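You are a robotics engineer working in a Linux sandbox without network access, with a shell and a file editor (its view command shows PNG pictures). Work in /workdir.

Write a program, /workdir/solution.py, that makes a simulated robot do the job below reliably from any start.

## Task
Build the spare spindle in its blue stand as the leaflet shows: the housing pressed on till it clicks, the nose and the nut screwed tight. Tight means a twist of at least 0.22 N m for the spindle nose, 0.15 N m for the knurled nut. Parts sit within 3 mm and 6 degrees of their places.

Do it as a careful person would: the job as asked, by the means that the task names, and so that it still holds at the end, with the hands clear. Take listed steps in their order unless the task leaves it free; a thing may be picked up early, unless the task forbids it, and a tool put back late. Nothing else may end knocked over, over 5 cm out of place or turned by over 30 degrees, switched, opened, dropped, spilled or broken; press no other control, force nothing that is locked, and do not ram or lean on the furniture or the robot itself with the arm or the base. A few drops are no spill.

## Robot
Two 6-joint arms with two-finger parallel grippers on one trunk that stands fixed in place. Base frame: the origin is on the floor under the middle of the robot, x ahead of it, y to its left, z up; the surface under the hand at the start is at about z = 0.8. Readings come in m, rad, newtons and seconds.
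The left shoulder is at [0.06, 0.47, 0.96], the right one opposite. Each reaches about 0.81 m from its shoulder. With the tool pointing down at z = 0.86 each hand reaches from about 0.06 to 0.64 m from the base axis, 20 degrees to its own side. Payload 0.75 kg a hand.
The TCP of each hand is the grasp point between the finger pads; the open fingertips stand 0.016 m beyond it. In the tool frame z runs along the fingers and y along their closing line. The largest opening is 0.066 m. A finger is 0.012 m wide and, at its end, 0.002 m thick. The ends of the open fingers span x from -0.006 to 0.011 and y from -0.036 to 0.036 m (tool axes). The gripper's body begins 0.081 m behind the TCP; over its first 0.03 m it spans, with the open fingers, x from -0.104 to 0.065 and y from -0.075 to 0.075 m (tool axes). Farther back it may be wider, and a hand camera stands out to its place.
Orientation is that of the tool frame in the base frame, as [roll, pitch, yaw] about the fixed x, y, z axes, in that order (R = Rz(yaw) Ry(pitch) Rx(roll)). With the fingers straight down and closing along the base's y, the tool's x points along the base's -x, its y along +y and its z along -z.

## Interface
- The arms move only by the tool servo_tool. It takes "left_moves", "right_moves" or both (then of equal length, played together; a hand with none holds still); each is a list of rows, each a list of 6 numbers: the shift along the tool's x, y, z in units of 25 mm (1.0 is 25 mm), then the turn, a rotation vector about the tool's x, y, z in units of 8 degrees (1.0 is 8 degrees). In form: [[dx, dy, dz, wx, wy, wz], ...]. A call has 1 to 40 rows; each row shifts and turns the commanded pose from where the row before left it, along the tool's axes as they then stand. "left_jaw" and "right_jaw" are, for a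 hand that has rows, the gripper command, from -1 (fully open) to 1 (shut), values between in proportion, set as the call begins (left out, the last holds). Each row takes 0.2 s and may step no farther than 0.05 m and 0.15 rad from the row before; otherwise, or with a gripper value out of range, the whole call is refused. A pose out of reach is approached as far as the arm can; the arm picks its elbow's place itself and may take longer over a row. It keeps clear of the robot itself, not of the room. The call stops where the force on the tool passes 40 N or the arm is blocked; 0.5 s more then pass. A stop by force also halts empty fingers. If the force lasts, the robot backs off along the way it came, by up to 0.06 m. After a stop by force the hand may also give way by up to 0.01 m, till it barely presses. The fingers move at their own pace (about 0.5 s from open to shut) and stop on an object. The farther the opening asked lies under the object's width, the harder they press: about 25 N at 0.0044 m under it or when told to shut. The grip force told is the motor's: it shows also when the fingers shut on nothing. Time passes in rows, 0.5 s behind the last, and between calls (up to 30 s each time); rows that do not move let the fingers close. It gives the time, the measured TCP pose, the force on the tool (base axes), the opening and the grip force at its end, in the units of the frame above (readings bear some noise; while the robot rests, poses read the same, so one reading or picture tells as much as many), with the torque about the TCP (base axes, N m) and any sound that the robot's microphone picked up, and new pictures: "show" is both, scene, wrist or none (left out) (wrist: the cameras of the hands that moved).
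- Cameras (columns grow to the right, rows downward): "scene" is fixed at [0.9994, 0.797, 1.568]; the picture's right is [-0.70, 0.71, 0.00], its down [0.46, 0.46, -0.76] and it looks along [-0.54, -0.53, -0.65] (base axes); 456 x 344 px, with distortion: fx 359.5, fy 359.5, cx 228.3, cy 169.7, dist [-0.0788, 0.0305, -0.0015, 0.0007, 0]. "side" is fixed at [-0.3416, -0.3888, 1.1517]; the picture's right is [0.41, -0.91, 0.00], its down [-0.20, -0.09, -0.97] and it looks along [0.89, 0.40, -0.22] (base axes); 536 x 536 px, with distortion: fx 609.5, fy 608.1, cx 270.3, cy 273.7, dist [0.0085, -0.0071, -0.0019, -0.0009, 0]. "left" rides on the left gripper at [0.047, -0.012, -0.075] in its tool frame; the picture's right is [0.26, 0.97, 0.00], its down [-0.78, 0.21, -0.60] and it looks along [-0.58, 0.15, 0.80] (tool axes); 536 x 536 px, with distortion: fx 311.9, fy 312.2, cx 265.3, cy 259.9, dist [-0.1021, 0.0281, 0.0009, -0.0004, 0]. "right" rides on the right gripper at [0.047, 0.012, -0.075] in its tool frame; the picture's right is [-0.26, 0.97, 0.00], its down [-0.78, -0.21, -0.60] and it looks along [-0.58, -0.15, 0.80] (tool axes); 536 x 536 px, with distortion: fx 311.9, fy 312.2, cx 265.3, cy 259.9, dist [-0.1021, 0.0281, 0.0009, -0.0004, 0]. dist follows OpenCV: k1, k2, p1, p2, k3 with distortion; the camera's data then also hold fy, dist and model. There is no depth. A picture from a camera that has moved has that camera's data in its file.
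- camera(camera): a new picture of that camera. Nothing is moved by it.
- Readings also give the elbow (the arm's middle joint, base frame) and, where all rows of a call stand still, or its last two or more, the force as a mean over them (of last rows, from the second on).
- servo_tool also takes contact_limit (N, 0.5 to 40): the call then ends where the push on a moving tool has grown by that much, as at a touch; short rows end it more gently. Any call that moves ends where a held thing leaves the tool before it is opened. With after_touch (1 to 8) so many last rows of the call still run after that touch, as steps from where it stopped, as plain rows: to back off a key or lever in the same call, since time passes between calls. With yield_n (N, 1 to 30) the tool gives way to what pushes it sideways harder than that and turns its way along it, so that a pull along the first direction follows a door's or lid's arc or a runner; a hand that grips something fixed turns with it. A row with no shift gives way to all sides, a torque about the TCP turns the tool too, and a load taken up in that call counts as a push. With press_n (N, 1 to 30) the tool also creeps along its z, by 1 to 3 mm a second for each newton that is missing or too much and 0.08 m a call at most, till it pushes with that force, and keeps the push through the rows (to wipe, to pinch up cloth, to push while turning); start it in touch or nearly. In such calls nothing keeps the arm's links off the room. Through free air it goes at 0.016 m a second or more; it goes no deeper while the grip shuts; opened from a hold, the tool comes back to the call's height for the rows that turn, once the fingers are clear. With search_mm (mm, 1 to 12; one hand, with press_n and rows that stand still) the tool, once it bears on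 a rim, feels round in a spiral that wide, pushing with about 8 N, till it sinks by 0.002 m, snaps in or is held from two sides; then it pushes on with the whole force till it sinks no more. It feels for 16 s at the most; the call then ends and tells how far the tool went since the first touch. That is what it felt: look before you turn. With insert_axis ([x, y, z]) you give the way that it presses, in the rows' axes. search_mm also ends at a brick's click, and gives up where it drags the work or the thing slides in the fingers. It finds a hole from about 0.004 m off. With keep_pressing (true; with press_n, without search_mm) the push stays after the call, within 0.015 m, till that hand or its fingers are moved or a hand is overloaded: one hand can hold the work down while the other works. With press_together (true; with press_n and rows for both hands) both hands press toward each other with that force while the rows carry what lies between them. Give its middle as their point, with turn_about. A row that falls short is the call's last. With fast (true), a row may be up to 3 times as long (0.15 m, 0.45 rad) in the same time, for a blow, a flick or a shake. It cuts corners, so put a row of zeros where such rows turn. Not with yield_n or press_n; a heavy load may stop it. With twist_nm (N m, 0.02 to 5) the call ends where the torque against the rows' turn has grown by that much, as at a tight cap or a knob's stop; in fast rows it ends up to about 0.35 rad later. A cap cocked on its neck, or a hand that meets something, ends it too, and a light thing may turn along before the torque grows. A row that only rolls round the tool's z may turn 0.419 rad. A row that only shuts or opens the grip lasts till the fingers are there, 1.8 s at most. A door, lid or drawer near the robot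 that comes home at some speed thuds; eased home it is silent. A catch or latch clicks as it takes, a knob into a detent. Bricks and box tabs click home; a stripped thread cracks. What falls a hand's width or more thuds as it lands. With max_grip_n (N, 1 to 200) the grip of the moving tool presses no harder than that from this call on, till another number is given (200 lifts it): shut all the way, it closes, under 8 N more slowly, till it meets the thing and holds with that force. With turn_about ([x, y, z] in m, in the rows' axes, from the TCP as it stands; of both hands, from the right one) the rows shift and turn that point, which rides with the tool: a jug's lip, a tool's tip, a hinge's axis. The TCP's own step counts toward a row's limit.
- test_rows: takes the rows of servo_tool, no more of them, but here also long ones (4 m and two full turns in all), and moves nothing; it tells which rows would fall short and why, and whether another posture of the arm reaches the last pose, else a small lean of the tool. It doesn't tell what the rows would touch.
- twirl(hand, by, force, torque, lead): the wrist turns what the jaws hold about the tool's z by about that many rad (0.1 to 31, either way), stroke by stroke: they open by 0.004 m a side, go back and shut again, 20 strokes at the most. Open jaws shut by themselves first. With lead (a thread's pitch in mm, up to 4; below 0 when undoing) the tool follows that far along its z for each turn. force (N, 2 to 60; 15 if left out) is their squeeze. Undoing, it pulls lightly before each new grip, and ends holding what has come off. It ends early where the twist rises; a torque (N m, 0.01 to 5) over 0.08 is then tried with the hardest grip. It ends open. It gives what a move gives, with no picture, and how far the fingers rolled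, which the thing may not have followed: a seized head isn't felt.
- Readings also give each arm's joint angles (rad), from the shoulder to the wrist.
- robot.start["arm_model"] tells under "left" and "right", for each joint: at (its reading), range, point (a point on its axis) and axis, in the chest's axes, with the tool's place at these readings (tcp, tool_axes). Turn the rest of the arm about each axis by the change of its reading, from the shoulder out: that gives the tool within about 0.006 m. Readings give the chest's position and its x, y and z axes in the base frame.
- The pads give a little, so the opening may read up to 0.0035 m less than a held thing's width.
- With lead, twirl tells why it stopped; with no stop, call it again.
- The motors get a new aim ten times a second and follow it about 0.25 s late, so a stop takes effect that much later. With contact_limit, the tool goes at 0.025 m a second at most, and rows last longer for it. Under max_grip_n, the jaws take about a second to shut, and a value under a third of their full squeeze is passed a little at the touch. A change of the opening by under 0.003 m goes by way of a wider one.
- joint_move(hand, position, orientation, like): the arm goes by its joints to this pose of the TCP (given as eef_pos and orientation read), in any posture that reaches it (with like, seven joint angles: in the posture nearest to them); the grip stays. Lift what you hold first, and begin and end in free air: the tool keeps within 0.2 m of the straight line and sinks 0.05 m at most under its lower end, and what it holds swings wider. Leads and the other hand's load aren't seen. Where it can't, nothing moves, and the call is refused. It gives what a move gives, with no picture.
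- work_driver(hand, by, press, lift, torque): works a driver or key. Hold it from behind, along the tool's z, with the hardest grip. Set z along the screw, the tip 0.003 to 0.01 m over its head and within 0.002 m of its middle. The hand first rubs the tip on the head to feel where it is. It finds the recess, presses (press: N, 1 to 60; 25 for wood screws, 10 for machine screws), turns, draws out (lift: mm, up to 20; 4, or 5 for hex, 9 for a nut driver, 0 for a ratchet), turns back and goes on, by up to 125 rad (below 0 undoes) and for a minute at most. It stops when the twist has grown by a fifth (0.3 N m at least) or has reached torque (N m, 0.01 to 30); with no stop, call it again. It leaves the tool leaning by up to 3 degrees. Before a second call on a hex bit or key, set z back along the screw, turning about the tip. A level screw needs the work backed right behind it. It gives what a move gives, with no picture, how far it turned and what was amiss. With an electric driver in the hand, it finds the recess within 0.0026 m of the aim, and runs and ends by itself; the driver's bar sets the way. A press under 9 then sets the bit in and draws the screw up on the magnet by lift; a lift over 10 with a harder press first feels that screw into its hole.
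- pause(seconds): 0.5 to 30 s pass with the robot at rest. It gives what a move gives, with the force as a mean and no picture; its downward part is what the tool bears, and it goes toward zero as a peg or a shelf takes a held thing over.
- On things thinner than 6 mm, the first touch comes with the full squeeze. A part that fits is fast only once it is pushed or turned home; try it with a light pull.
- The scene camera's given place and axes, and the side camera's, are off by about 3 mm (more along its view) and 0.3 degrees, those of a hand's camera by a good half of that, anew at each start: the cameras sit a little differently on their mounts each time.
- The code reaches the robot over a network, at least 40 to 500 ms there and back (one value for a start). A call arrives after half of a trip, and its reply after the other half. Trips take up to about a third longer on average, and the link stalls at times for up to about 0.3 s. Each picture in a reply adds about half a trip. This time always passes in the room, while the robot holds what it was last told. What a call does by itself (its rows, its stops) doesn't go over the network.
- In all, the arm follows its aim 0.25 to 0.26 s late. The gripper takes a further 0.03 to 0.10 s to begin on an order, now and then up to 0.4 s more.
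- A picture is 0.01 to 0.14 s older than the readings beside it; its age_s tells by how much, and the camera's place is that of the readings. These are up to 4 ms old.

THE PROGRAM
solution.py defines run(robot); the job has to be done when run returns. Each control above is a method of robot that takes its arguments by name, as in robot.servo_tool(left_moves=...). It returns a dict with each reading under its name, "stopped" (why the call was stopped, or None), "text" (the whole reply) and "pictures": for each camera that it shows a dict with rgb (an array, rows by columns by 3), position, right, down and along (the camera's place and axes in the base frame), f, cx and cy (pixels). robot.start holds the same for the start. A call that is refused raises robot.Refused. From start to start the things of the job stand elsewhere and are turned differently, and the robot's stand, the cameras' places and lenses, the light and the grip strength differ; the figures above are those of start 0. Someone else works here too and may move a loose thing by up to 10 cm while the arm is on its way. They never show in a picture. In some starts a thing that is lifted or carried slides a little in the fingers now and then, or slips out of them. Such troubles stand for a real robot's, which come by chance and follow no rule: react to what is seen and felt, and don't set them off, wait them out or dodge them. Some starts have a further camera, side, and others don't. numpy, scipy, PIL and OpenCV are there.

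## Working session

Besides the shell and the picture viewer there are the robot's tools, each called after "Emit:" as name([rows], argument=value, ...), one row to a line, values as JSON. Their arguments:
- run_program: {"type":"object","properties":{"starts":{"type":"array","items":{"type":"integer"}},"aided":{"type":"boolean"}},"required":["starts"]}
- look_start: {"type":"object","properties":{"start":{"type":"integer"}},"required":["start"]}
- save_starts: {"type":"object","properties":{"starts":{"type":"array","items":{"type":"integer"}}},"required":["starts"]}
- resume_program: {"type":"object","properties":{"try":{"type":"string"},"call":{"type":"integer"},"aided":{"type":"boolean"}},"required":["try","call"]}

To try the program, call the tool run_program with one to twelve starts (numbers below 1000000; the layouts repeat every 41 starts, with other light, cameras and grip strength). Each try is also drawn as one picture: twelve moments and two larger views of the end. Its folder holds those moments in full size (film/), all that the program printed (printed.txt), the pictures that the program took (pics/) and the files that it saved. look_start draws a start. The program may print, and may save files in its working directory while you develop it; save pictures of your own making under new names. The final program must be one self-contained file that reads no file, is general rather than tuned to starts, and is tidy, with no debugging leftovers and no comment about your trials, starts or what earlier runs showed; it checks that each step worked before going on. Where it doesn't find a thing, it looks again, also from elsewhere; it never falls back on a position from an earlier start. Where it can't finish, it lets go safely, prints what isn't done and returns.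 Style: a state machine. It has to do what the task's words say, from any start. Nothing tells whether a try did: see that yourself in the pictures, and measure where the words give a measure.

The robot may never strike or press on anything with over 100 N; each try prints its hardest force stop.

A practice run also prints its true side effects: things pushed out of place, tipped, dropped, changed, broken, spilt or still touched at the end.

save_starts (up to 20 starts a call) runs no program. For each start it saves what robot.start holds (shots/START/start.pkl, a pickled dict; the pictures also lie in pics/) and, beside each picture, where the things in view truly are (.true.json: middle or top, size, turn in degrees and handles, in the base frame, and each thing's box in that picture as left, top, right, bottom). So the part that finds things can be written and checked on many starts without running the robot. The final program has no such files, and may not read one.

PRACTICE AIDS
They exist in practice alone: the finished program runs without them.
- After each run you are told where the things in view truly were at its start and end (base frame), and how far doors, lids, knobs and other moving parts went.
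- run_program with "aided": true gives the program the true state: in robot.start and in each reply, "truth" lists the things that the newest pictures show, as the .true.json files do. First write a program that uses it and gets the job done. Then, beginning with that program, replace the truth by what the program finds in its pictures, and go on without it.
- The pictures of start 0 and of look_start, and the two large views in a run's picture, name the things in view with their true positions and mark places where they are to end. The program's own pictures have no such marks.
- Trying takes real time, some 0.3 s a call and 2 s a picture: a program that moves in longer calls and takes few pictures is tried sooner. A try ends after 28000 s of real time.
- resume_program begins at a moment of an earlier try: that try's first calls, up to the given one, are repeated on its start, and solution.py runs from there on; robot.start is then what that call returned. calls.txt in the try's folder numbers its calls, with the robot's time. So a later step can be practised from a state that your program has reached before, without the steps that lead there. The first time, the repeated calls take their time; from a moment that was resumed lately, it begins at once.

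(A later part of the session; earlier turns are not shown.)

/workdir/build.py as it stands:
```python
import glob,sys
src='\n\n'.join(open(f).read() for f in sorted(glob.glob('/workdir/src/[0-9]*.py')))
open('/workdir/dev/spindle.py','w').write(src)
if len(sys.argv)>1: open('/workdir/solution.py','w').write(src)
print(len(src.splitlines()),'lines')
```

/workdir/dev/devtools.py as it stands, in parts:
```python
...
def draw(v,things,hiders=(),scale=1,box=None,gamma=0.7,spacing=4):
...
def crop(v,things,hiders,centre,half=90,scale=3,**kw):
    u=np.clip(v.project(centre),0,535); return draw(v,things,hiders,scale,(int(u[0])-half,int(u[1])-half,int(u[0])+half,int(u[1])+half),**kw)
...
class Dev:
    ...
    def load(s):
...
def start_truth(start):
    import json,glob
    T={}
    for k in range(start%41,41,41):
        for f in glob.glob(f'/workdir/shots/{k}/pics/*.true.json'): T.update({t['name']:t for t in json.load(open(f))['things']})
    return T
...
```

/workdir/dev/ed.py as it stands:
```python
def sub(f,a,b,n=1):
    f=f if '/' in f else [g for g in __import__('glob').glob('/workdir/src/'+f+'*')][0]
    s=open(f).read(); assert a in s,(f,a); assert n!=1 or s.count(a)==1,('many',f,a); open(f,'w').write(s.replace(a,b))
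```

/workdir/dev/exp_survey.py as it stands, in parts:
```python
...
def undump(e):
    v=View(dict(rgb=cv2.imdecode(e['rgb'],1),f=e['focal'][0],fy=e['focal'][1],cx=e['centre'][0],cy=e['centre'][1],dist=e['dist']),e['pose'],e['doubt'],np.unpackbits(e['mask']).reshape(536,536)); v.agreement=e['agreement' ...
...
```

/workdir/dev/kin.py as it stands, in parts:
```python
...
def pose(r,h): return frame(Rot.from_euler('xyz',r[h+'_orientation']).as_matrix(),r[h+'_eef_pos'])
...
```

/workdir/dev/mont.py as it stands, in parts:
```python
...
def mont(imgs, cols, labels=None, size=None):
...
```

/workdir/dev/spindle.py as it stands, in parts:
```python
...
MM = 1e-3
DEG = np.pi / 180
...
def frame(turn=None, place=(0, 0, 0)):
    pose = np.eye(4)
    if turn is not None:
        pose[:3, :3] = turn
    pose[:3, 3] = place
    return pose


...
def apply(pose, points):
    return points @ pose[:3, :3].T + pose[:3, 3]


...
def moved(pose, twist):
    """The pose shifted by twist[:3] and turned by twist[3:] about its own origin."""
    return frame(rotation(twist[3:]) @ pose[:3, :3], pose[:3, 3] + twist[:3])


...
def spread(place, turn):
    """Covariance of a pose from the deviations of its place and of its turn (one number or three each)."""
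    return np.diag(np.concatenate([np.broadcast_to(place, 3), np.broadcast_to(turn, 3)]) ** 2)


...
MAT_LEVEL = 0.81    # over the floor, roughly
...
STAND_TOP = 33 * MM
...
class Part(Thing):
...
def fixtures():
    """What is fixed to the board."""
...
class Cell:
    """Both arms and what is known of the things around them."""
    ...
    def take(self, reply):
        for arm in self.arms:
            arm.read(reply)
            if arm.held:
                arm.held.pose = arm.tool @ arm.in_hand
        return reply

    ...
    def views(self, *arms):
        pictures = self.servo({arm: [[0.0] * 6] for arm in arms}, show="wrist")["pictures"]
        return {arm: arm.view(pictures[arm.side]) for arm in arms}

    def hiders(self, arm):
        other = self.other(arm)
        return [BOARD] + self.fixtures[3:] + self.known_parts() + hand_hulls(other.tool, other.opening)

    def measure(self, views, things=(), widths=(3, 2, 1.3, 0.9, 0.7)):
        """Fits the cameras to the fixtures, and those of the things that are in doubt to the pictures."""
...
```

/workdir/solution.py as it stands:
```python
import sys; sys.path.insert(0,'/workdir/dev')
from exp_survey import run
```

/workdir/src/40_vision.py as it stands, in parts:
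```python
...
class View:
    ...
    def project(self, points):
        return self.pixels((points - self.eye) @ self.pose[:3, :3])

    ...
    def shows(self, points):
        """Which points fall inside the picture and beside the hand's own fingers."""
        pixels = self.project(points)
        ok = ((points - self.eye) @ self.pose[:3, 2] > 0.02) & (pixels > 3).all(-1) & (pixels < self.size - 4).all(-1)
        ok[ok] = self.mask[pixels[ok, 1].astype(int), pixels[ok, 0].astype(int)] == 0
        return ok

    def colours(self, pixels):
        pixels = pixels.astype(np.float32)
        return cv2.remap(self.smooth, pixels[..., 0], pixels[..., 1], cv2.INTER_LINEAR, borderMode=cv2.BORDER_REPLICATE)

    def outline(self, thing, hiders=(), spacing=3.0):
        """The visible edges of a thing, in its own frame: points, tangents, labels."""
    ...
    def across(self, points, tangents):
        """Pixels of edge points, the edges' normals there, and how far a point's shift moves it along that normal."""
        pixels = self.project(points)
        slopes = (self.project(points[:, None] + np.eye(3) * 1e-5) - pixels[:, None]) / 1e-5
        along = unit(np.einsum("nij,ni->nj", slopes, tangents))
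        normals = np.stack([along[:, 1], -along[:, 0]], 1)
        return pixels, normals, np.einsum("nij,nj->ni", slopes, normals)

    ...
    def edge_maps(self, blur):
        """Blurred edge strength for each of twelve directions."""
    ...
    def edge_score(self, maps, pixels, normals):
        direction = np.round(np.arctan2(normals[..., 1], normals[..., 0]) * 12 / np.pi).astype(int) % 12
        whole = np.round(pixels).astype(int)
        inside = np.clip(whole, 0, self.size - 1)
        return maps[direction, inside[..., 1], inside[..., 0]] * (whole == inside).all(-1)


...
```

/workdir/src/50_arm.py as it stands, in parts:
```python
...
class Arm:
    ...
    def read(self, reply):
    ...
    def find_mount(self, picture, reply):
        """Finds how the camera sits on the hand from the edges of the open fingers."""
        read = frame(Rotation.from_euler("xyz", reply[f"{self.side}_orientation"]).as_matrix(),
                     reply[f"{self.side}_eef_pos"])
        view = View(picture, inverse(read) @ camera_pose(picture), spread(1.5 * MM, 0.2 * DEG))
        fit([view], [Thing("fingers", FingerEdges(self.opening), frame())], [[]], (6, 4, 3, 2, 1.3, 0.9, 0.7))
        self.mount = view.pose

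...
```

```bash
cd /workdir; for s in 65 69; do sed 's/np.float64//g' runs/039_start$s/notes.txt | cut -c1-220 | head -22; done; cat dev/mont.py
```

```text
[0] board [35.  0.  0.] 2.9547134312336993
[3] left -20 90 0.26 [('board', 271, (0.31)), ('mat', 273, (0.28)), ('label', 106, (0.45)), ('stand', 199, (0.09))] [  2.  25.  -7. -40.  98. -78.] 13.0
[5] left -50 240 0.68 [('board', 101, (0.62)), ('mat', 99, (0.72)), ('stand', 31, (0.84)), ('rotor block', 63, (0.75))] [ 36.   5.  -1.  45.  15. -59.] 18.1
[7] left 20 190 0.71 [('board', 110, (0.71)), ('mat', 111, (0.74)), ('stand', 121, (0.73)), ('rotor block', 73, (0.7))] [ 1.  0. -0.  0.  2.  1.] 22.5
[9] left -80 70 0.68 [('board', 221, (0.72)), ('mat', 223, (0.71)), ('label', 74, (0.41)), ('stand', 277, (0.71)), ('rotor block', 31, (0.7)), ('burr block', 56, (0.84))] [ 0. -0. -0.  1.  2.  1.] 26.2
[11] small bearing 0.72 [ 3.  1. -1. -0.  2. -5.]
[13] small bearing 0.56 [ 1.  0.  2. 10.  7. -2.]
[16] right -20 90 0.3 [('board', 270, (0.39)), ('mat', 270, (0.38)), ('label', 104, (0.29)), ('stand', 169, (0.06)), ('burr block', 19, (0.18))] [ -11.   24.    8.  -27.  145. -120.] 49.7
[18] right -50 240 0.37 [('board', 116, (0.33)), ('mat', 118, (0.56)), ('stand', 124, (0.22)), ('burr block', 85, (0.42))] [ 35. -23.  20. 124.  53. -39.] 55.0
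[20] right 20 190 0.37 [('board', 171, (0.36)), ('mat', 173, (0.41)), ('label', 43, (0.25)), ('stand', 43, (0.32)), ('burr block', 105, (0.39))] [-1. -1. -3. 22. -4.  9.] 59.5
[22] right -80 70 0.27 [('board', 198, (0.28)), ('mat', 200, (0.28)), ('label', 70, (0.46)), ('stand', 277, (0.18)), ('rotor block', 40, (0.12)), ('burr block', 41, (0.66))] [ 6.  0.  6. -1. -7.  7.] 64.3
[24] brass collet 0.31 [-5.  7. -3. -1. -1. -1.]
[26] brass collet 0.51 [-1.  8.  3.  9.  5. 18.]
[28] spindle nose 0.41 [-2. -1. -0. -7.  0. -0.]
[30] spindle nose 0.46 [ 1.  3. -7. -1.  7. -5.]
[0] board [ -5. -30.   0.] 3.238357139748933
[3] left -20 90 0.72 [('board', 206, (0.67)), ('mat', 214, (0.7)), ('label', 104, (0.82)), ('stand', 221, (0.77)), ('rotor block', 36, (0.78))] [  0. -29.  -2.  49. -26.  41.] 11.7
[5] left -50 240 0.73 [('board', 179, (0.73)), ('mat', 178, (0.73)), ('label', 25, (0.86)), ('stand', 13, (0.86)), ('rotor block', 60, (0.75))] [ 2. -0. -2.  2.  2.  0.] 17.6
[7] left 20 190 0.74 [('board', 142, (0.71)), ('mat', 146, (0.74)), ('label', 41, (0.86)), ('stand', 49, (0.85)), ('rotor block', 64, (0.73))] [-0. -0. -0. -2. -2.  0.] 20.9
[9] left -80 70 0.75 [('board', 239, (0.74)), ('mat', 249, (0.7)), ('label', 104, (0.82)), ('stand', 250, (0.77)), ('burr block', 54, (0.84))] [-0. -1. -0.  4.  0.  2.] 24.7
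[12] right -20 90 0.53 [('board', 265, (0.63)), ('mat', 269, (0.59)), ('label', 102, (0.6)), ('stand', 196, (0.33)), ('burr block', 35, (0.34))] [ -5.   6.  -0.   3.  12. -55.] 34.3
[14] right -50 240 0.36 [('board', 164, (0.39)), ('mat', 168, (0.41)), ('label', 14, (0.09)), ('stand', 25, (0.27)), ('burr block', 84, (0.35))] [0. 0. 0. 2. 1. 1.] 39.0
[16] right 20 190 0.46 [('board', 174, (0.55)), ('mat', 177, (0.52)), ('label', 39, (0.28)), ('stand', 32, (0.08)), ('burr block', 105, (0.43))] [1. 4. 0. 6. 1. 2.] 43.3
[18] right -80 70 0.46 [('board', 202, (0.62)), ('mat', 207, (0.61)), ('label', 86, (0.57)), ('stand', 264, (0.22)), ('rotor block', 37, (0.36)), ('burr block', 14, (0.67))] [ 0. -3.  0.  1. -1. -1.] 46.7
[20] small bearing 0.56 [-0. -2. -1. -2. -1. -3.]
[22] small bearing 0.41 [-0.  0. -1.  2.  3.  1.]
[24] large bearing 0.56 [ -1.  -2.  -0. -21. -12. -10.]
[26] large bearing 0.5 [ 2. -2.  1.  5.  3. -2.]
[28] brass collet 0.6 [-0. -2. -2.  4. -1.  3.]
[30] brass collet 0.37 [-0.  0. -0.  0.  2.  1.]
[32] spindle nose 0.45 [-0. -0.  0.  1. -2.  2.]
[34] spindle nose 0.28 [-1. -0. -0. -1. -0. -0.]
[36] knurled nut 0.32 [-1.  0. -0.  0.  2.  1.]
[38] knurled nut 0.31 [-2. -2.  1.  0.  2.  3.]
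import cv2, numpy as np, sys
def mont(imgs, cols, labels=None, size=None):
    if size is None: size=(max(i.shape[1] for i in imgs),max(i.shape[0] for i in imgs))
    out=[]
    for k,i in enumerate(imgs):
        s=min(size[0]/i.shape[1],size[1]/i.shape[0])
        j=cv2.resize(i,(int(i.shape[1]*s),int(i.shape[0]*s)),interpolation=cv2.INTER_CUBIC if s>1 else cv2.INTER_AREA)
        c=np.zeros((size[1],size[0],3),np.uint8); c[:j.shape[0],:j.shape[1]]=j if j.ndim==3 else j[...,None]
        if labels: cv2.putText(c,str(labels[k]),(3,14),0,0.5,(0,0,255),1)
        out.append(c)
    while len(out)%cols: out.append(np.zeros_like(out[0]))
    return np.vstack([np.hstack(out[i:i+cols]) for i in range(0,len(out),cols)])
```

```bash
cd /workdir; cat > src/65_finding.py <<'E'
# ---------------------------------------------------------------- finding the board

def blueness(colours):
    red, blue = colours[..., 0], colours[..., 2]
    return np.clip((blue - red) / (blue + red + 40), -0.05, 0.35)


def board_pattern(x, y, stand_x, stand_y):
    """How blue the bench should look where a line of sight meets the mat's level and the stand's top."""
    on_stand = np.minimum(np.maximum(abs(x), abs(y)), np.maximum(abs(stand_x), abs(stand_y))) < 0.055
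    return ((abs(x - 0.005) < 0.127) & (abs(y) < 0.277)) + 1.5 * on_stand


def find_board(views):
    """The board's origin in the frame of the views, to a few centimetres."""
    step = 0.01
    x, y = np.meshgrid(np.arange(0.05, 0.95, step), np.arange(-0.75, 0.75, step), indexing="ij")
    points = np.stack([x, y, np.full_like(x, MAT_LEVEL)], -1)
    x, y = np.meshgrid(np.arange(-18, 19) * step, np.arange(-33, 34) * step, indexing="ij")
    pattern, score = board_pattern(x, y, x, y), 0
    for view in views:
        seen = view.shows(points).astype(float)
        blue = seen * blueness(view.colours(view.project(points)))
        n, p, pp, b, pb = (cv2.filter2D(image, -1, pattern ** power, borderType=cv2.BORDER_CONSTANT)
                           for image, power in ((seen, 0), (seen, 1), (seen, 2), (blue, 0), (blue, 1)))
        score = score + (pb - p * b / (n + 1)) / np.sqrt(pp - p * p / (n + 1) + 20)
    return points[np.unravel_index(score.argmax(), score.shape)]


def match_board(view, dice):
    """Moves a camera that is much in doubt to where the board's colours fall best on those in its picture."""
    pixels = dice.integers(0, view.size, (4000, 2))
    pixels = pixels[view.mask[pixels[:, 1], pixels[:, 0]] == 0]
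    rays, blue = view.rays(pixels), blueness(view.smooth[pixels[:, 1], pixels[:, 0]])
    blue = blue - blue.mean()
    mean, doubt = np.zeros(6), 2 * view.doubt
    for _ in range(8):
        twists = dice.multivariate_normal(mean, doubt, 250)
        x, y, z = Rotation.from_rotvec(twists[:, 3:]).as_matrix().transpose(1, 0, 2) @ rays.T
        eye_x, eye_y, eye_z = (view.eye + twists[:, :3]).T[..., None]
        reaches = [(level - eye_z) / np.minimum(z, -1e-3) for level in (0, STAND_TOP)]
        pattern = board_pattern(*(at + reach * way for reach in reaches for at, way in ((eye_x, x), (eye_y, y))))
        best = twists[np.argsort(pattern @ blue / (pattern.std(1) + 0.01))[-30:]]
        mean, doubt = best.mean(0), 1.3 * np.cov(best.T) + 0.15 * doubt
    view.pose = moved(view.pose, mean)
E
python build.py; cat > dev/t37.py <<'E'
import sys; sys.path.insert(0,'/workdir/dev')
from devtools import *
import glob
class R: pass
rng=np.random.default_rng(1); res=[]
for d in sorted(glob.glob('/workdir/runs/039_*')):
    s=int(d.split('start')[1]); L=load(d+'/log.pkl'); r=R(); r.start=L[0]['r']; T=start_truth(s); S=np.r_[T['spindle build stand']['centre'][:2],0.81]
    c0=Cell(r)
    for a in c0.arms: a.find_mount(r.start['pictures'][a.side],r.start)
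    row=[]
    for side in (0,1):
        name=('left','right')[side]
        E=[e for e in L[1:] if name in (e['r'].get('pictures') or {})][:4]
        for e in [L[0]]+E:
            c=Cell(r); c.take(e['r']); o=S+np.r_[rng.uniform(-35,35,2),0]*MM
            for a,a0 in zip(c.arms,c0.arms): a.mount=a0.mount; a.base=frame(None,-o)
            a=c.arms[side]; v=a.view(e['r']['pictures'][name]); t=time.time(); match_board(v,c.dice); t=time.time()-t; p0=v.pose
            sup=c.measure({a:v},(),(7,5,4,3,2,1.3,0.9,0.7)); st=sup[v,c.fixtures[3]]
            row.append(f'{v.agreement:.2f}/{st[1]:.2f}({np.linalg.norm(v.project(np.zeros(3))-v.pixels((0-p0[:3,3])@p0[:3,:3])):2.0f})')
    print(s,*row,round(t,2),flush=True)
E
python dev/t37.py
```

```text
1282 lines
45 0.64/0.81( 7) 0.71/0.77( 5) 0.68/0.86( 2) 0.71/0.73( 4) 0.75/0.77( 3) 0.69/0.79( 2) 0.75/0.77( 3) 0.58/0.76( 5) 0.77/0.85( 5) 0.76/0.78( 2) 0.77
51 0.67/0.83( 7) 0.70/0.79( 7) 0.48/0.27(15) 0.52/0.18( 5) 0.79/0.77( 4) 0.67/0.73( 4) 0.72/0.78( 8) 0.69/0.79( 6) 0.72/0.80(12) 0.57/0.48( 8) 0.64
54 0.72/0.77( 5) 0.74/0.77( 4) 0.54/0.51(24) 0.41/0.27( 8) 0.74/0.77( 2) 0.71/0.80( 2) 0.73/0.74( 0) 0.63/0.62(10) 0.76/0.77( 5) 0.74/0.78( 2) 0.74
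58 0.67/0.81( 6) 0.71/0.78( 3) 0.68/0.83( 3) 0.70/0.72(11) 0.76/0.76( 4) 0.00/0.00(317) 0.69/0.77( 7) 0.68/0.75( 4) 0.68/0.83(10) 0.66/0.76( 2) 0.78
59 0.39/0.29(20) 0.66/0.76( 4) 0.65/0.79( 3) 0.68/0.75( 3) 0.71/0.76( 2) 0.72/0.77( 7) 0.72/0.78( 9) 0.72/0.76( 8) 0.75/0.86( 7) 0.72/0.80( 3) 0.74
61 0.65/0.77( 8) 0.69/0.77( 5) 0.70/0.80( 5) 0.51/0.51(11) 0.72/0.75( 3) 0.45/0.00(42) 0.68/0.79( 3) 0.70/0.83( 4) 0.72/0.87( 6) 0.69/0.77( 2) 0.66
65 0.65/0.78( 8) 0.65/0.72( 1) 0.43/0.50(42) 0.69/0.73(13) 0.68/0.71(11) 0.59/0.70( 2) 0.25/0.42(13) 0.66/0.76( 6) 0.66/0.69( 6) 0.38/0.33( 7) 0.71
69 0.39/0.61( 5) 0.71/0.77( 5) 0.37/0.47(27) 0.72/0.85( 5) 0.74/0.77( 5) 0.67/0.80( 4) 0.71/0.80(10) 0.67/0.86( 5) 0.78/0.00( 2) 0.70/0.72( 1) 0.87
72 0.46/0.67(12) 0.55/0.76( 5) 0.36/0.16(19) 0.67/0.78( 3) 0.73/0.77( 2) 0.68/0.77( 3) 0.71/0.73( 6) 0.60/0.76( 5) 0.75/0.80( 5) 0.70/0.77( 4) 0.69
75 0.67/0.76( 9) 0.47/0.65( 8) 0.42/0.22(24) 0.43/0.60( 6) 0.76/0.76( 6) 0.71/0.73( 5) 0.74/0.78( 7) 0.74/0.78( 1) 0.76/0.80(14) 0.72/0.74( 5) 0.75
76 0.61/0.79( 2) 0.68/0.80( 6) 0.70/0.83(10) 0.69/0.81( 8) 0.74/0.77( 1) 0.67/0.79( 4) 0.71/0.79( 5) 0.67/0.80( 3) 0.77/0.83( 6) 0.69/0.78( 4) 0.63
79 0.69/0.75( 8) 0.74/0.79( 7) 0.75/0.86( 5) 0.72/0.77( 7) 0.78/0.78( 3) 0.68/0.80( 2) 0.73/0.77( 2) 0.70/0.85( 4) 0.79/0.85( 0) 0.73/0.79( 2) 0.72
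```

```bash
cd /workdir; sed -i 's/t=time.time()-t; p0=v.pose/turn_onto_edges(v,c.fixtures,v.eye,3*DEG,0.5*DEG); t=time.time()-t; p0=v.pose/' dev/t37.py; python dev/t37.py
```

```text
45 0.49/0.73( 9) 0.39/0.27( 8) 0.68/0.86( 4) 0.71/0.73( 9) 0.75/0.77( 7) 0.69/0.79( 3) 0.75/0.77( 4) 0.63/0.83( 4) 0.77/0.85( 2) 0.76/0.78( 2) 1.4
51 0.67/0.83(10) 0.70/0.79( 8) 0.50/0.28( 2) 0.52/0.18( 3) 0.34/0.36( 8) 0.67/0.73( 1) 0.72/0.78(13) 0.69/0.79( 3) 0.72/0.80(10) 0.57/0.48( 9) 1.35
54 0.72/0.77( 9) 0.74/0.77( 2) 0.54/0.51(20) 0.41/0.27(13) 0.74/0.77( 3) 0.71/0.80( 1) 0.73/0.74( 0) 0.63/0.61(11) 0.76/0.76( 2) 0.74/0.78( 4) 1.64
58 0.67/0.81( 5) 0.71/0.78( 5) 0.68/0.83(10) 0.70/0.72(14) 0.76/0.76( 6) 0.00/0.00(317) 0.69/0.77(11) 0.68/0.75( 2) 0.68/0.83(11) 0.66/0.76( 1) 1.45
59 0.39/0.32(12) 0.66/0.76( 6) 0.65/0.79( 4) 0.68/0.75( 5) 0.71/0.76( 9) 0.72/0.77(15) 0.72/0.78(12) 0.55/0.31(17) 0.75/0.86( 9) 0.72/0.80( 3) 1.39
61 0.50/0.36( 8) 0.69/0.77( 9) 0.46/0.21(19) 0.41/0.39(20) 0.72/0.75( 6) 0.65/0.00(12) 0.68/0.79( 3) 0.70/0.84( 4) 0.72/0.87( 1) 0.69/0.77( 0) 1.38
65 0.65/0.78(18) 0.65/0.72( 1) 0.42/0.51(35) 0.69/0.73(15) 0.68/0.71( 6) 0.59/0.70( 6) 0.48/0.74( 9) 0.66/0.76( 4) 0.66/0.69( 8) 0.30/0.30(10) 1.43
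69 0.38/0.59( 7) 0.71/0.77( 8) 0.35/0.40(15) 0.72/0.85(16) 0.74/0.77( 5) 0.66/0.80( 7) 0.71/0.80(18) 0.67/0.86( 2) 0.78/0.00( 1) 0.70/0.72( 2) 1.33
72 0.46/0.67( 6) 0.55/0.76( 3) 0.37/0.35( 0) 0.67/0.78( 7) 0.73/0.77( 1) 0.68/0.77( 2) 0.71/0.73( 7) 0.60/0.75( 3) 0.75/0.80( 6) 0.70/0.77( 5) 1.39
75 0.67/0.76(14) 0.44/0.56( 8) 0.41/0.22(13) 0.33/0.17(19) 0.76/0.76( 4) 0.71/0.73( 7) 0.74/0.78( 8) 0.74/0.78( 4) 0.76/0.80(19) 0.72/0.74( 6) 1.27
76 0.61/0.79( 1) 0.68/0.80( 7) 0.70/0.83( 3) 0.69/0.81( 4) 0.73/0.77( 2) 0.67/0.79(12) 0.71/0.79( 6) 0.67/0.80( 1) 0.77/0.83( 7) 0.69/0.78( 3) 1.3
79 0.69/0.75( 3) 0.44/0.29( 6) 0.75/0.86( 6) 0.48/0.31(13) 0.78/0.78(10) 0.68/0.80(10) 0.73/0.77( 1) 0.70/0.85( 4) 0.79/0.85( 0) 0.74/0.79( 4) 1.46
```

```bash
cd /workdir; sed -i 's/turn_onto_edges(v,c.fixtures,v.eye,3\*DEG,0.5\*DEG); //' dev/t37.py; cat > dev/t38.py <<'E'
import sys; sys.path.insert(0,'/workdir/dev')
from devtools import *
class R: pass
rng=np.random.default_rng(1); ims=[]
for s,side,k in ((65,1,0),(51,0,1),(75,0,1),(72,0,0)):
    d=f'/workdir/runs/039_start{s}'; L=load(d+'/log.pkl'); r=R(); r.start=L[0]['r']; T=start_truth(s); S=np.r_[T['spindle build stand']['centre'][:2],0.81]
    name=('left','right')[side]; e=[e for e in L[1:] if name in (e['r'].get('pictures') or {})][k]
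    c=Cell(r)
    for a in c.arms: a.find_mount(r.start['pictures'][a.side],r.start); a.base=frame(None,-S-np.array([0.03,0,0]))
    c.take(e['r']); a=c.arms[side]; v=a.view(e['r']['pictures'][name]); match_board(v,c.dice)
    ims.append(draw(v,c.fixtures,c.hiders(a),gamma=1)); b=blueness(v.smooth); ims.append(cv2.applyColorMap(((b+0.05)/0.4*255).astype(np.uint8),cv2.COLORMAP_JET))
cv2.imwrite('v/a.png',mont(ims,4,size=(420,420)))
E
rm -f v/a.png; python dev/t38.py
```

```text
(no output)
```

View /workdir/v/a.png

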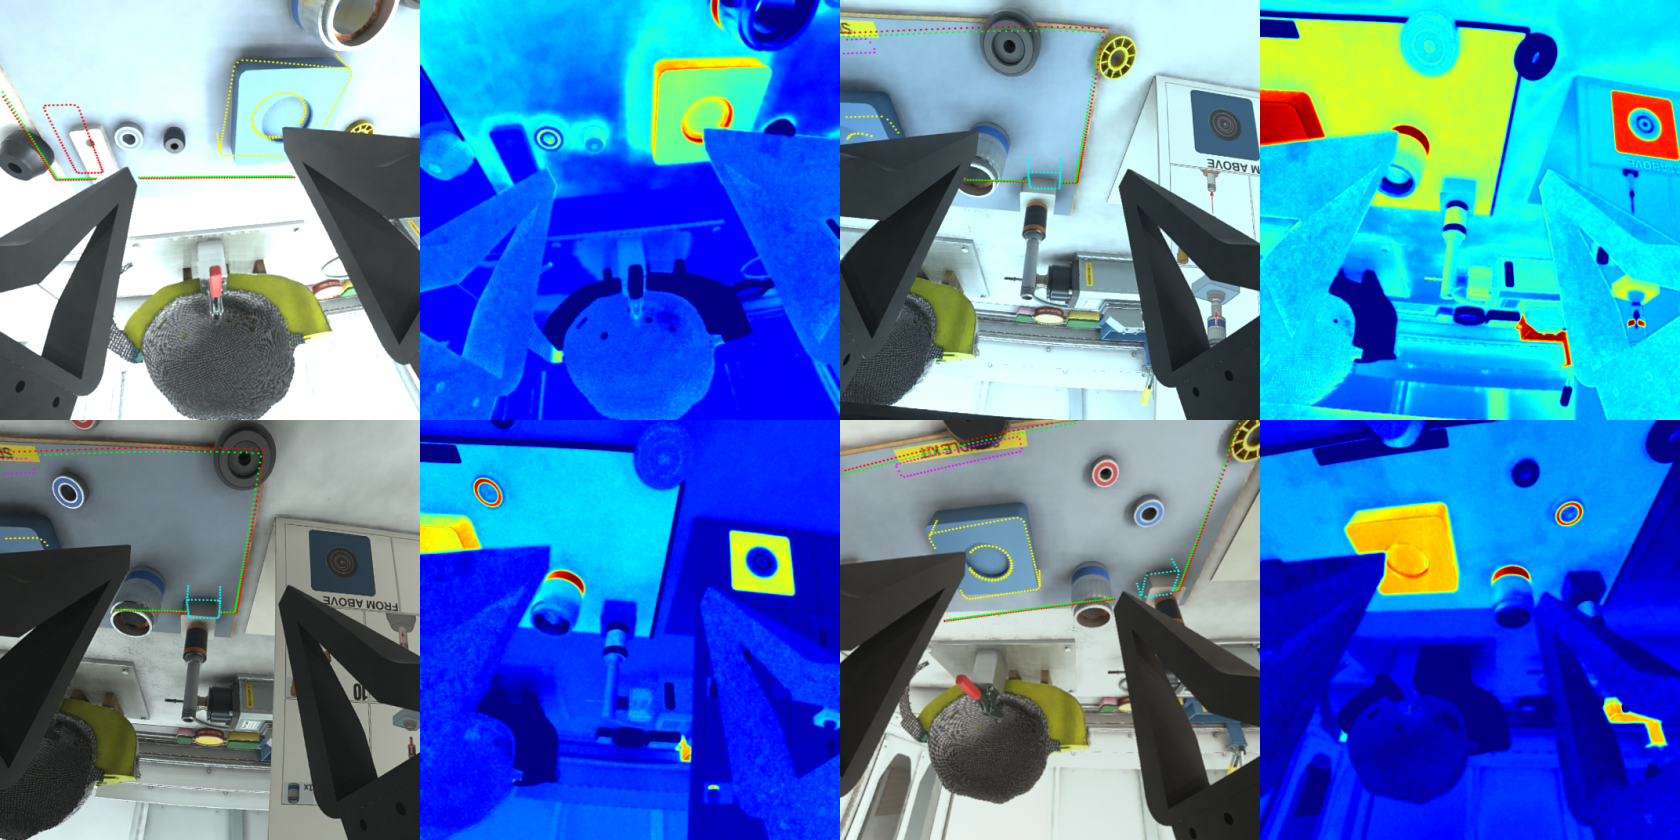

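```bash
cd /workdir; python - <<'E'
import sys; sys.path.insert(0,'dev')
from ed import sub
s=open('src/65_finding.py').read(); s=s[:s.index('def match_board')]
s+='''def evolve(score, doubt, dice, rounds, count):
    """Draws twists, and narrows the draw round by round to those that score best. Gives its last mean and covariance."""
    mean = np.zeros(6)
    for _ in range(rounds):
        twists = dice.multivariate_normal(mean, doubt, count)
        best = twists[np.argsort(score(twists))[-count // 8:]] - mean
        mean, doubt = mean + best.mean(0), 0.75 * best.T @ best / len(best) + 0.25 * doubt
    return mean, doubt


def match_board(view, dice):
    """Moves a camera that is much in doubt to where the board's colours fall best on those in its picture."""
    pixels = dice.integers(0, view.size, (3000, 2))
    pixels = pixels[view.mask[pixels[:, 1], pixels[:, 0]] == 0]
    rays, blue = view.rays(pixels).astype(np.float32), blueness(view.smooth[pixels[:, 1], pixels[:, 0]])

    def score(twists):
        x, y, z = Rotation.from_rotvec(twists[:, 3:]).as_matrix().astype(np.float32).transpose(1, 0, 2) @ rays.T
        eye_x, eye_y, eye_z = (view.eye + twists[:, :3]).astype(np.float32).T[..., None]
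        reaches = [(level - eye_z) / np.minimum(z, -1e-3) for level in (0, STAND_TOP)]
        pattern = board_pattern(*(at + reach * way for reach in reaches for at, way in ((eye_x, x), (eye_y, y))))
        return pattern @ (blue - blue.mean()) / (pattern.std(1) + 0.01)

    view.pose = moved(view.pose, evolve(score, 2 * view.doubt, dice, 16, 200)[0])


def match_edges(view, things, doubt, blur, dice):
    """Moves the camera, within that doubt, to where the things' edges fall best on those in its picture."""
    outlines = [(thing, *view.outline(thing, things, 6.0)[:2]) for thing in things]
    points = np.vstack([apply(thing.pose, p) for thing, p, _ in outlines])
    if len(points) == 0:
        return
    normals = view.across(points, np.vstack([t @ thing.pose[:3, :3].T for thing, _, t in outlines]))[1]
    maps = view.edge_maps(blur)

    def score(twists):
        seen = (points - view.eye - twists[:, None, :3]) @ Rotation.from_rotvec(twists[:, 3:]).as_matrix() + view.eye
        return view.edge_score(maps, view.project(seen), normals).sum(1)

    view.pose = moved(view.pose, evolve(score, doubt, dice, 14, 300)[0])
'''
open('src/65_finding.py','w').write(s)
E
python build.py; python dev/t37.py; sed 's/t=time.time()-t; p0=v.pose/match_edges(v,c.fixtures,spread(10*MM,2*DEG),4,c.dice); t=time.time()-t; p0=v.pose/; s/(7,5,4,3,2,1.3,0.9,0.7)/(4,3,2,1.3,0.9,0.7)/' dev/t37.py > dev/t37b.py; python dev/t37b.py
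```

```text
1306 lines
45 0.65/0.81( 6) 0.71/0.77( 7) 0.68/0.86( 1) 0.71/0.73( 5) 0.75/0.77( 6) 0.69/0.79( 2) 0.75/0.77( 4) 0.63/0.83( 5) 0.77/0.85( 3) 0.76/0.78( 1) 0.56
51 0.67/0.83( 7) 0.70/0.79(10) 0.72/0.81( 4) 0.76/0.80(10) 0.78/0.77( 3) 0.67/0.73( 3) 0.72/0.78( 8) 0.69/0.79( 4) 0.72/0.80(13) 0.57/0.48( 8) 0.51
54 0.72/0.77( 6) 0.74/0.77( 4) 0.54/0.52(22) 0.40/0.27(13) 0.74/0.77( 2) 0.72/0.80( 3) 0.73/0.74( 1) 0.68/0.82( 5) 0.76/0.77( 5) 0.74/0.78( 2) 0.58
58 0.67/0.81( 3) 0.71/0.78( 3) 0.68/0.83( 4) 0.70/0.72(12) 0.76/0.76( 5) 0.00/0.00(47) 0.69/0.77( 8) 0.68/0.75( 0) 0.68/0.83( 8) 0.66/0.76( 2) 0.59
59 0.38/0.28(21) 0.66/0.76( 5) 0.65/0.79( 2) 0.68/0.75( 5) 0.71/0.76( 2) 0.72/0.77( 8) 0.72/0.78( 9) 0.72/0.76( 7) 0.75/0.86( 9) 0.72/0.80( 3) 0.61
61 0.66/0.77( 9) 0.69/0.77( 4) 0.70/0.80(11) 0.44/0.38(13) 0.72/0.75( 2) 0.45/0.00(15) 0.68/0.79( 3) 0.70/0.84( 5) 0.72/0.87( 4) 0.69/0.77( 2) 0.59
65 0.65/0.78( 7) 0.65/0.72( 4) 0.42/0.38(56) 0.69/0.73( 4) 0.68/0.71( 5) 0.59/0.70( 3) 0.24/0.22(13) 0.66/0.76( 4) 0.66/0.69( 5) 0.37/0.35( 6) 0.66
69 0.37/0.56( 4) 0.71/0.77( 5) 0.37/0.48(22) 0.72/0.85( 2) 0.74/0.77( 4) 0.66/0.80( 4) 0.71/0.80(11) 0.67/0.86( 5) 0.78/0.00( 0) 0.70/0.72( 1) 0.53
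72 0.64/0.80( 9) 0.68/0.78( 4) 0.31/0.23(20) 0.67/0.77( 2) 0.73/0.77( 2) 0.68/0.77( 5) 0.71/0.73( 8) 0.60/0.74( 5) 0.75/0.80( 5) 0.70/0.77( 4) 0.48
75 0.67/0.76(10) 0.55/0.70( 8) 0.69/0.86( 5) 0.70/0.83( 5) 0.76/0.76( 4) 0.71/0.74( 6) 0.74/0.78( 6) 0.74/0.78( 1) 0.58/0.18(13) 0.72/0.74( 5) 0.54
76 0.61/0.79( 2) 0.68/0.80( 6) 0.70/0.83( 9) 0.69/0.81( 7) 0.73/0.77( 0) 0.67/0.79( 6) 0.71/0.79( 5) 0.67/0.80( 3) 0.77/0.83( 3) 0.69/0.78( 3) 0.53
79 0.69/0.75( 5) 0.74/0.79( 9) 0.75/0.86( 2) 0.72/0.77( 9) 0.78/0.78( 5) 0.68/0.80( 3) 0.73/0.77( 2) 0.70/0.85( 0) 0.79/0.85( 5) 0.74/0.79( 1) 0.54
45 0.65/0.81( 2) 0.71/0.77( 1) 0.68/0.86( 2) 0.71/0.73( 0) 0.75/0.77( 1) 0.70/0.79( 2) 0.75/0.77( 1) 0.63/0.83( 1) 0.77/0.85( 0) 0.76/0.78( 1) 1.65
51 0.67/0.83( 2) 0.70/0.79( 1) 0.72/0.81( 2) 0.76/0.80( 1) 0.34/0.22( 5) 0.67/0.73( 2) 0.72/0.78( 1) 0.69/0.79( 1) 0.72/0.80( 2) 0.72/0.77( 1) 1.51
54 0.72/0.77( 4) 0.74/0.77( 1) 0.54/0.52(11) 0.38/0.24( 3) 0.74/0.77( 1) 0.72/0.80( 2) 0.73/0.74( 1) 0.63/0.84( 1) 0.76/0.77( 1) 0.74/0.78( 1) 1.49
58 0.66/0.81( 4) 0.71/0.78( 0) 0.68/0.83( 2) 0.48/0.23( 8) 0.76/0.76( 1) 0.00/0.00(47) 0.68/0.77( 2) 0.68/0.75( 2) 0.68/0.83( 1) 0.66/0.76( 1) 1.44
59 0.41/0.27(10) 0.66/0.76( 1) 0.65/0.79( 2) 0.68/0.75( 3) 0.71/0.76( 1) 0.72/0.77( 1) 0.72/0.78( 7) 0.72/0.76( 3) 0.75/0.86( 3) 0.72/0.80( 1) 1.52
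61 0.41/0.17( 8) 0.69/0.77( 0) 0.51/0.40( 3) 0.33/0.17( 9) 0.72/0.75( 2) 0.45/0.00( 6) 0.68/0.79( 1) 0.70/0.84( 2) 0.72/0.87( 0) 0.69/0.77( 1) 1.69
65 0.65/0.78( 3) 0.65/0.72( 0) 0.33/0.25(42) 0.69/0.73( 1) 0.68/0.71( 2) 0.59/0.70( 0) 0.48/0.74(13) 0.66/0.76( 4) 0.66/0.69( 3) 0.29/0.17( 4) 1.69
69 0.67/0.76( 2) 0.71/0.77( 1) 0.58/0.52(14) 0.72/0.85( 0) 0.75/0.77( 2) 0.66/0.80( 2) 0.71/0.80( 1) 0.67/0.86( 1) 0.78/0.00( 2) 0.70/0.72( 1) 1.85
72 0.64/0.80( 1) 0.68/0.78( 1) 0.48/0.29( 3) 0.67/0.78( 1) 0.73/0.77( 1) 0.68/0.77( 2) 0.71/0.73( 1) 0.60/0.75( 1) 0.75/0.80( 0) 0.70/0.77( 1) 1.82
75 0.67/0.76( 2) 0.60/0.64( 1) 0.69/0.86( 2) 0.70/0.83( 1) 0.76/0.76( 1) 0.71/0.73( 1) 0.74/0.78( 1) 0.74/0.78( 1) 0.76/0.80( 2) 0.72/0.74( 1) 1.95
76 0.61/0.79( 0) 0.68/0.80( 1) 0.70/0.83( 1) 0.69/0.81( 1) 0.73/0.77( 1) 0.67/0.79( 1) 0.71/0.79( 1) 0.67/0.80( 1) 0.77/0.83( 0) 0.69/0.78( 1) 1.74
79 0.69/0.76( 2) 0.41/0.36( 0) 0.75/0.86( 1) 0.52/0.51( 4) 0.78/0.78( 1) 0.68/0.80( 2) 0.73/0.77( 1) 0.70/0.85( 1) 0.79/0.85( 1) 0.74/0.79( 1) 1.86
```

```bash
cd /workdir; python - <<'E'
s=open('src/65_finding.py').read(); s=s[:s.index('def match_board')]
s+='''def match_board(view, dice):
    """Moves a camera that is much in doubt to where the board's outlines fall best on the steps in blue that it sees."""
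    blue, free, doubt = blueness(view.smooth), (view.mask == 0).astype(np.float32), 2 * view.doubt
    for blur in (40, 10):
        around = cv2.blur(blue * free, (3 * blur,) * 2) / (cv2.blur(free, (3 * blur,) * 2) + 1e-6)
        contrast = (np.clip(cv2.blur(blue, (4, 4)) - around, -0.05, 0.05) * free).ravel().astype(float)
        drawn = dice.choice(contrast.size, 3000, p=contrast ** 2 / (contrast @ contrast))
        rays = view.rays(np.column_stack(np.unravel_index(drawn, blue.shape)[::-1])).astype(np.float32)

        def score(twists):
            x, y, z = Rotation.from_rotvec(twists[:, 3:]).as_matrix().astype(np.float32).transpose(1, 0, 2) @ rays.T
            eye_x, eye_y, eye_z = (view.eye + twists[:, :3]).astype(np.float32).T[..., None]
            reaches = [(level - eye_z) / np.minimum(z, -1e-3) for level in (0, STAND_TOP)]
            pattern = board_pattern(*(at + reach * way for reach in reaches for at, way in ((eye_x, x), (eye_y, y))))
            return pattern @ (np.sign(contrast[drawn]) - np.sign(contrast[drawn]).mean())

        view.pose, doubt = moved(view.pose, evolve(score, doubt, dice, 14, 200)[0]), spread(8 * MM, 1.5 * DEG)
'''
open('src/65_finding.py','w').write(s)
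E
python build.py; sed -i 's/(7,5,4,3,2,1.3,0.9,0.7)/(5,4,3,2,1.3,0.9,0.7)/' dev/t37.py; python dev/t37.py
```

```text
1293 lines
45 0.64/0.81( 2) 0.71/0.77( 2) 0.68/0.86( 8) 0.71/0.73( 6) 0.75/0.77( 2) 0.70/0.79( 1) 0.75/0.77( 3) 0.63/0.83( 4) 0.77/0.85( 4) 0.76/0.78( 2) 1.59
51 0.67/0.83( 2) 0.70/0.79( 2) 0.72/0.81( 4) 0.76/0.80( 1) 0.78/0.77( 2) 0.67/0.73( 2) 0.72/0.78( 2) 0.69/0.79( 5) 0.72/0.80( 4) 0.57/0.48( 1) 1.67
54 0.72/0.77( 4) 0.74/0.77( 2) 0.73/0.00( 9) 0.69/0.73( 3) 0.74/0.77( 2) 0.72/0.79( 3) 0.73/0.74( 2) 0.63/0.65( 5) 0.76/0.77( 2) 0.74/0.78( 3) 1.43
58 0.66/0.81( 4) 0.71/0.78( 2) 0.67/0.83( 2) 0.70/0.72( 1) 0.76/0.76( 8) 0.00/0.00(41) 0.68/0.77( 2) 0.68/0.75( 4) 0.37/0.03(37) 0.66/0.76( 3) 1.54
59 0.63/0.78( 1) 0.66/0.76( 2) 0.65/0.79( 2) 0.68/0.75( 4) 0.71/0.76( 1) 0.72/0.77( 1) 0.72/0.78( 2) 0.72/0.76( 5) 0.74/0.86( 3) 0.72/0.80( 2) 1.16
61 0.65/0.77( 3) 0.69/0.77( 2) 0.70/0.80( 3) 0.70/0.73( 4) 0.72/0.75( 1) 0.33/0.11(14) 0.68/0.79( 2) 0.70/0.83( 5) 0.72/0.87( 3) 0.69/0.77( 2) 1.25
65 0.65/0.78( 1) 0.65/0.72( 2) 0.66/0.84( 9) 0.69/0.74( 3) 0.63/0.65( 4) 0.59/0.69( 3) 0.48/0.74( 2) 0.66/0.75( 5) 0.66/0.69( 4) 0.60/0.73( 3) 1.3
69 0.67/0.76( 3) 0.71/0.77( 2) 0.71/0.86( 3) 0.72/0.85( 1) 0.74/0.77( 2) 0.66/0.80( 1) 0.71/0.80( 3) 0.67/0.86( 5) 0.24/0.22( 7) 0.70/0.72( 1) 1.31
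72 0.30/0.21( 8) 0.49/0.67( 2) 0.70/0.82( 2) 0.68/0.78( 1) 0.73/0.77( 1) 0.68/0.77( 1) 0.71/0.73( 2) 0.60/0.76( 6) 0.75/0.80( 5) 0.70/0.77( 2) 1.48
75 0.67/0.76( 1) 0.71/0.76( 1) 0.69/0.86( 6) 0.70/0.83( 3) 0.76/0.76( 1) 0.71/0.73( 2) 0.74/0.78( 2) 0.74/0.78( 5) 0.76/0.80( 3) 0.72/0.74( 2) 1.62
76 0.61/0.79( 2) 0.68/0.80( 1) 0.70/0.83( 4) 0.69/0.81( 2) 0.73/0.77( 1) 0.67/0.79( 2) 0.71/0.79( 2) 0.67/0.81( 4) 0.77/0.83( 3) 0.69/0.78( 3) 1.53
79 0.69/0.75( 2) 0.74/0.79( 1) 0.75/0.86( 2) 0.72/0.78( 2) 0.78/0.78( 2) 0.69/0.80( 2) 0.73/0.77( 2) 0.70/0.85( 6) 0.79/0.85( 3) 0.74/0.79( 3) 1.19
```

```bash
cd /workdir; cat > dev/t39.py <<'E'
import sys; sys.path.insert(0,'/workdir/dev')
from exp_survey import *
ims=[]
for s,ks in ((54,(0,1,2,3)),(72,None),(65,(1,2,3,4))):
    V=[undump(e) for e in pickle.load(open(f'/workdir/runs/039_start{s}/views.pkl','rb'))]
    if ks is None: ks=[k for k,v in enumerate(V) if v.info['side']=='right'][:4]
    for k in ks: ims.append(V[k].rgb[:400,:,::-1])
cv2.imwrite('v/a.png',mont(ims,4,size=(500,373)))
E
rm -f v/a.png; python dev/t39.py
```

```text
(no output)
```

View /workdir/v/a.png

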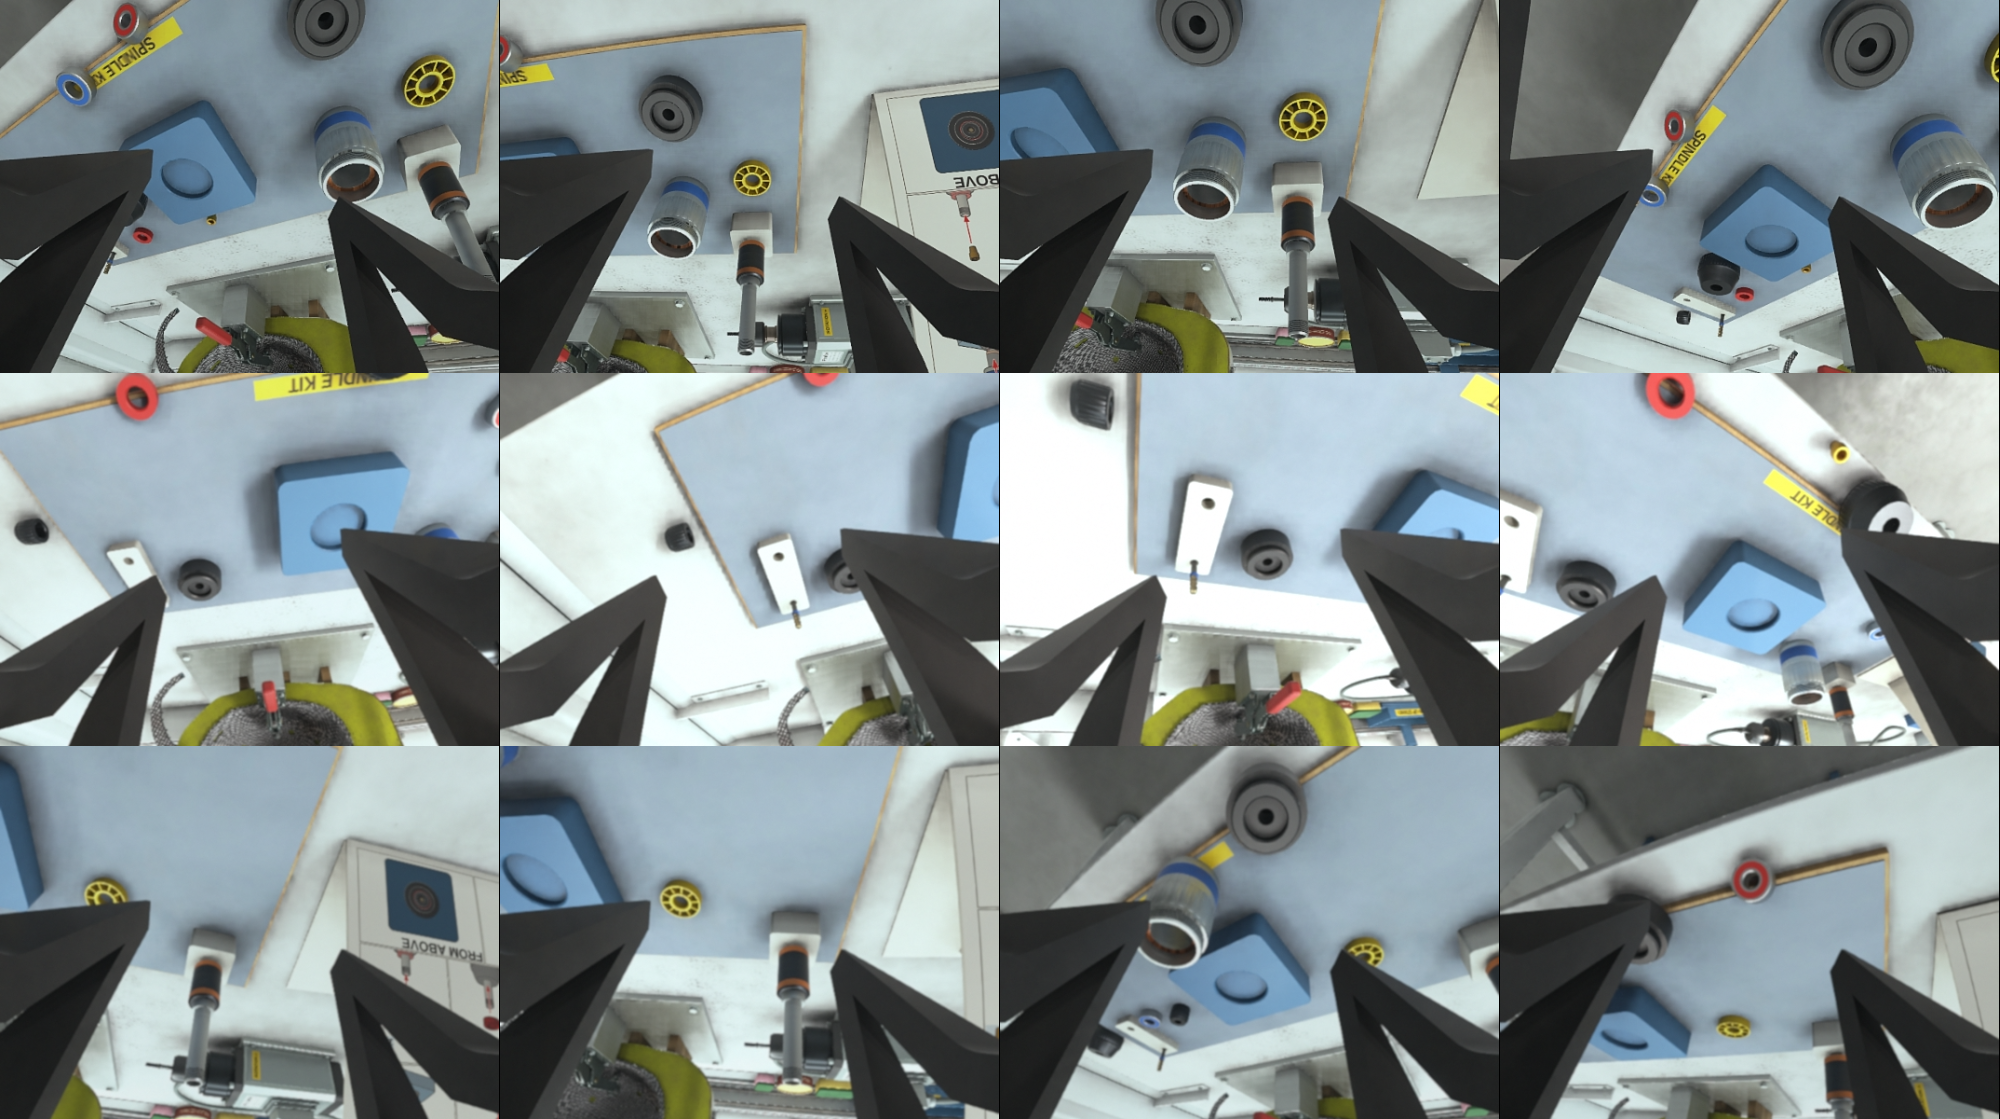

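```bash
cd /workdir; cat > dev/t40.py <<'E'
import sys; sys.path.insert(0,'/workdir/dev')
from exp_survey import *
import collections
D=collections.defaultdict(list)
for k in range(41):
    T=start_truth(k); S=np.r_[T['spindle build stand']['centre'][:2],0.81]
    for n in PROFILES:
        if n not in T: print('missing',k,n); continue
        t=T[n]; p=(np.array(t['centre'])-S)*1e3
        if t['tilt']>3: D[n].append(f"{k}:{t['tilt']:.0f}@{p[0]:.0f},{p[1]:.0f},{p[2]:.0f}")
for n in D: print(n,*D[n])
print(T['knurled nut'])
ims=[];lab=[]
import glob
for d in sorted(glob.glob('runs/039_*')):
    s=int(d.split('start')[1]); T=start_truth(s); S=np.r_[T['spindle build stand']['centre'][:2],0.81]
    for v in map(undump,pickle.load(open(d+'/views.pkl','rb'))):
        n=v.info['kind']
        if n!='survey' and T[n]['tilt']>5 and v.agreement>0.5:
            h=int(Part(n).shape.reach*1.25*312/0.19)+8; ims.append(crop(v,[],[],np.array(T[n]['centre'])-S,h,3,gamma=0.8)); lab.append(f"{s} {T[n]['tilt']:.0f}")
cv2.imwrite('v/a.png',mont(ims,10,lab,size=(170,170)))
E
rm -f v/a.png; python dev/t40.py
```

```text
small bearing 0:30@-135,-125,1 4:90@-138,-8,3 13:45@-131,33,3 18:90@-138,253,3 24:46@-131,200,3 35:35@-133,185,2 38:42@-131,-49,3
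brass collet 1:90@-38,-296,-4 10:90@-81,-343,-4 34:90@40,-290,-4
cooling fan 2:18@-140,173,1 10:22@-103,290,2 19:24@-132,19,2 21:16@-143,-25,0 38:17@-142,130,0
knurled nut 2:90@-147,-82,2 13:90@59,-306,2 15:90@-32,-301,2 20:25@-140,-258,5 22:90@-151,-132,2 28:90@72,-296,2 31:90@-32,-306,2 34:90@76,-296,2
spindle nose 4:13@-135,-269,14 5:12@-112,-305,13 10:11@8,-307,13 22:13@49,-300,14 24:12@29,-304,13 26:16@25,-293,15 27:11@-106,-306,13 28:18@-109,-275,16 30:15@69,-295,15 31:15@-141,28,14 35:16@-136,-259,15 39:15@63,-296,14 40:11@-17,-308,13
large bearing 6:32@-132,-200,3 12:27@-134,31,3 23:34@-131,-233,4 28:36@-130,-65,4 30:29@-81,-288,3 32:27@-85,-289,3 35:34@-131,84,4
dust ring 8:36@-80,-286,1 17:40@-130,-154,2 26:30@-133,-218,1 27:25@-35,-291,0
rear cover 14:18@-136,285,10 16:17@-138,123,10 18:17@-139,76,10 19:21@-132,248,11 21:19@-135,255,10 38:15@-119,297,9
motor housing 17:17@-144,-73,33
{'name': 'knurled nut', 'centre': [0.278, -0.198, 0.821], 'size': [0.025, 0.024, 0.022], 'yaw': -125.0, 'tilt': 0, 'foot_top_z': [0.81, 0.832]}
```

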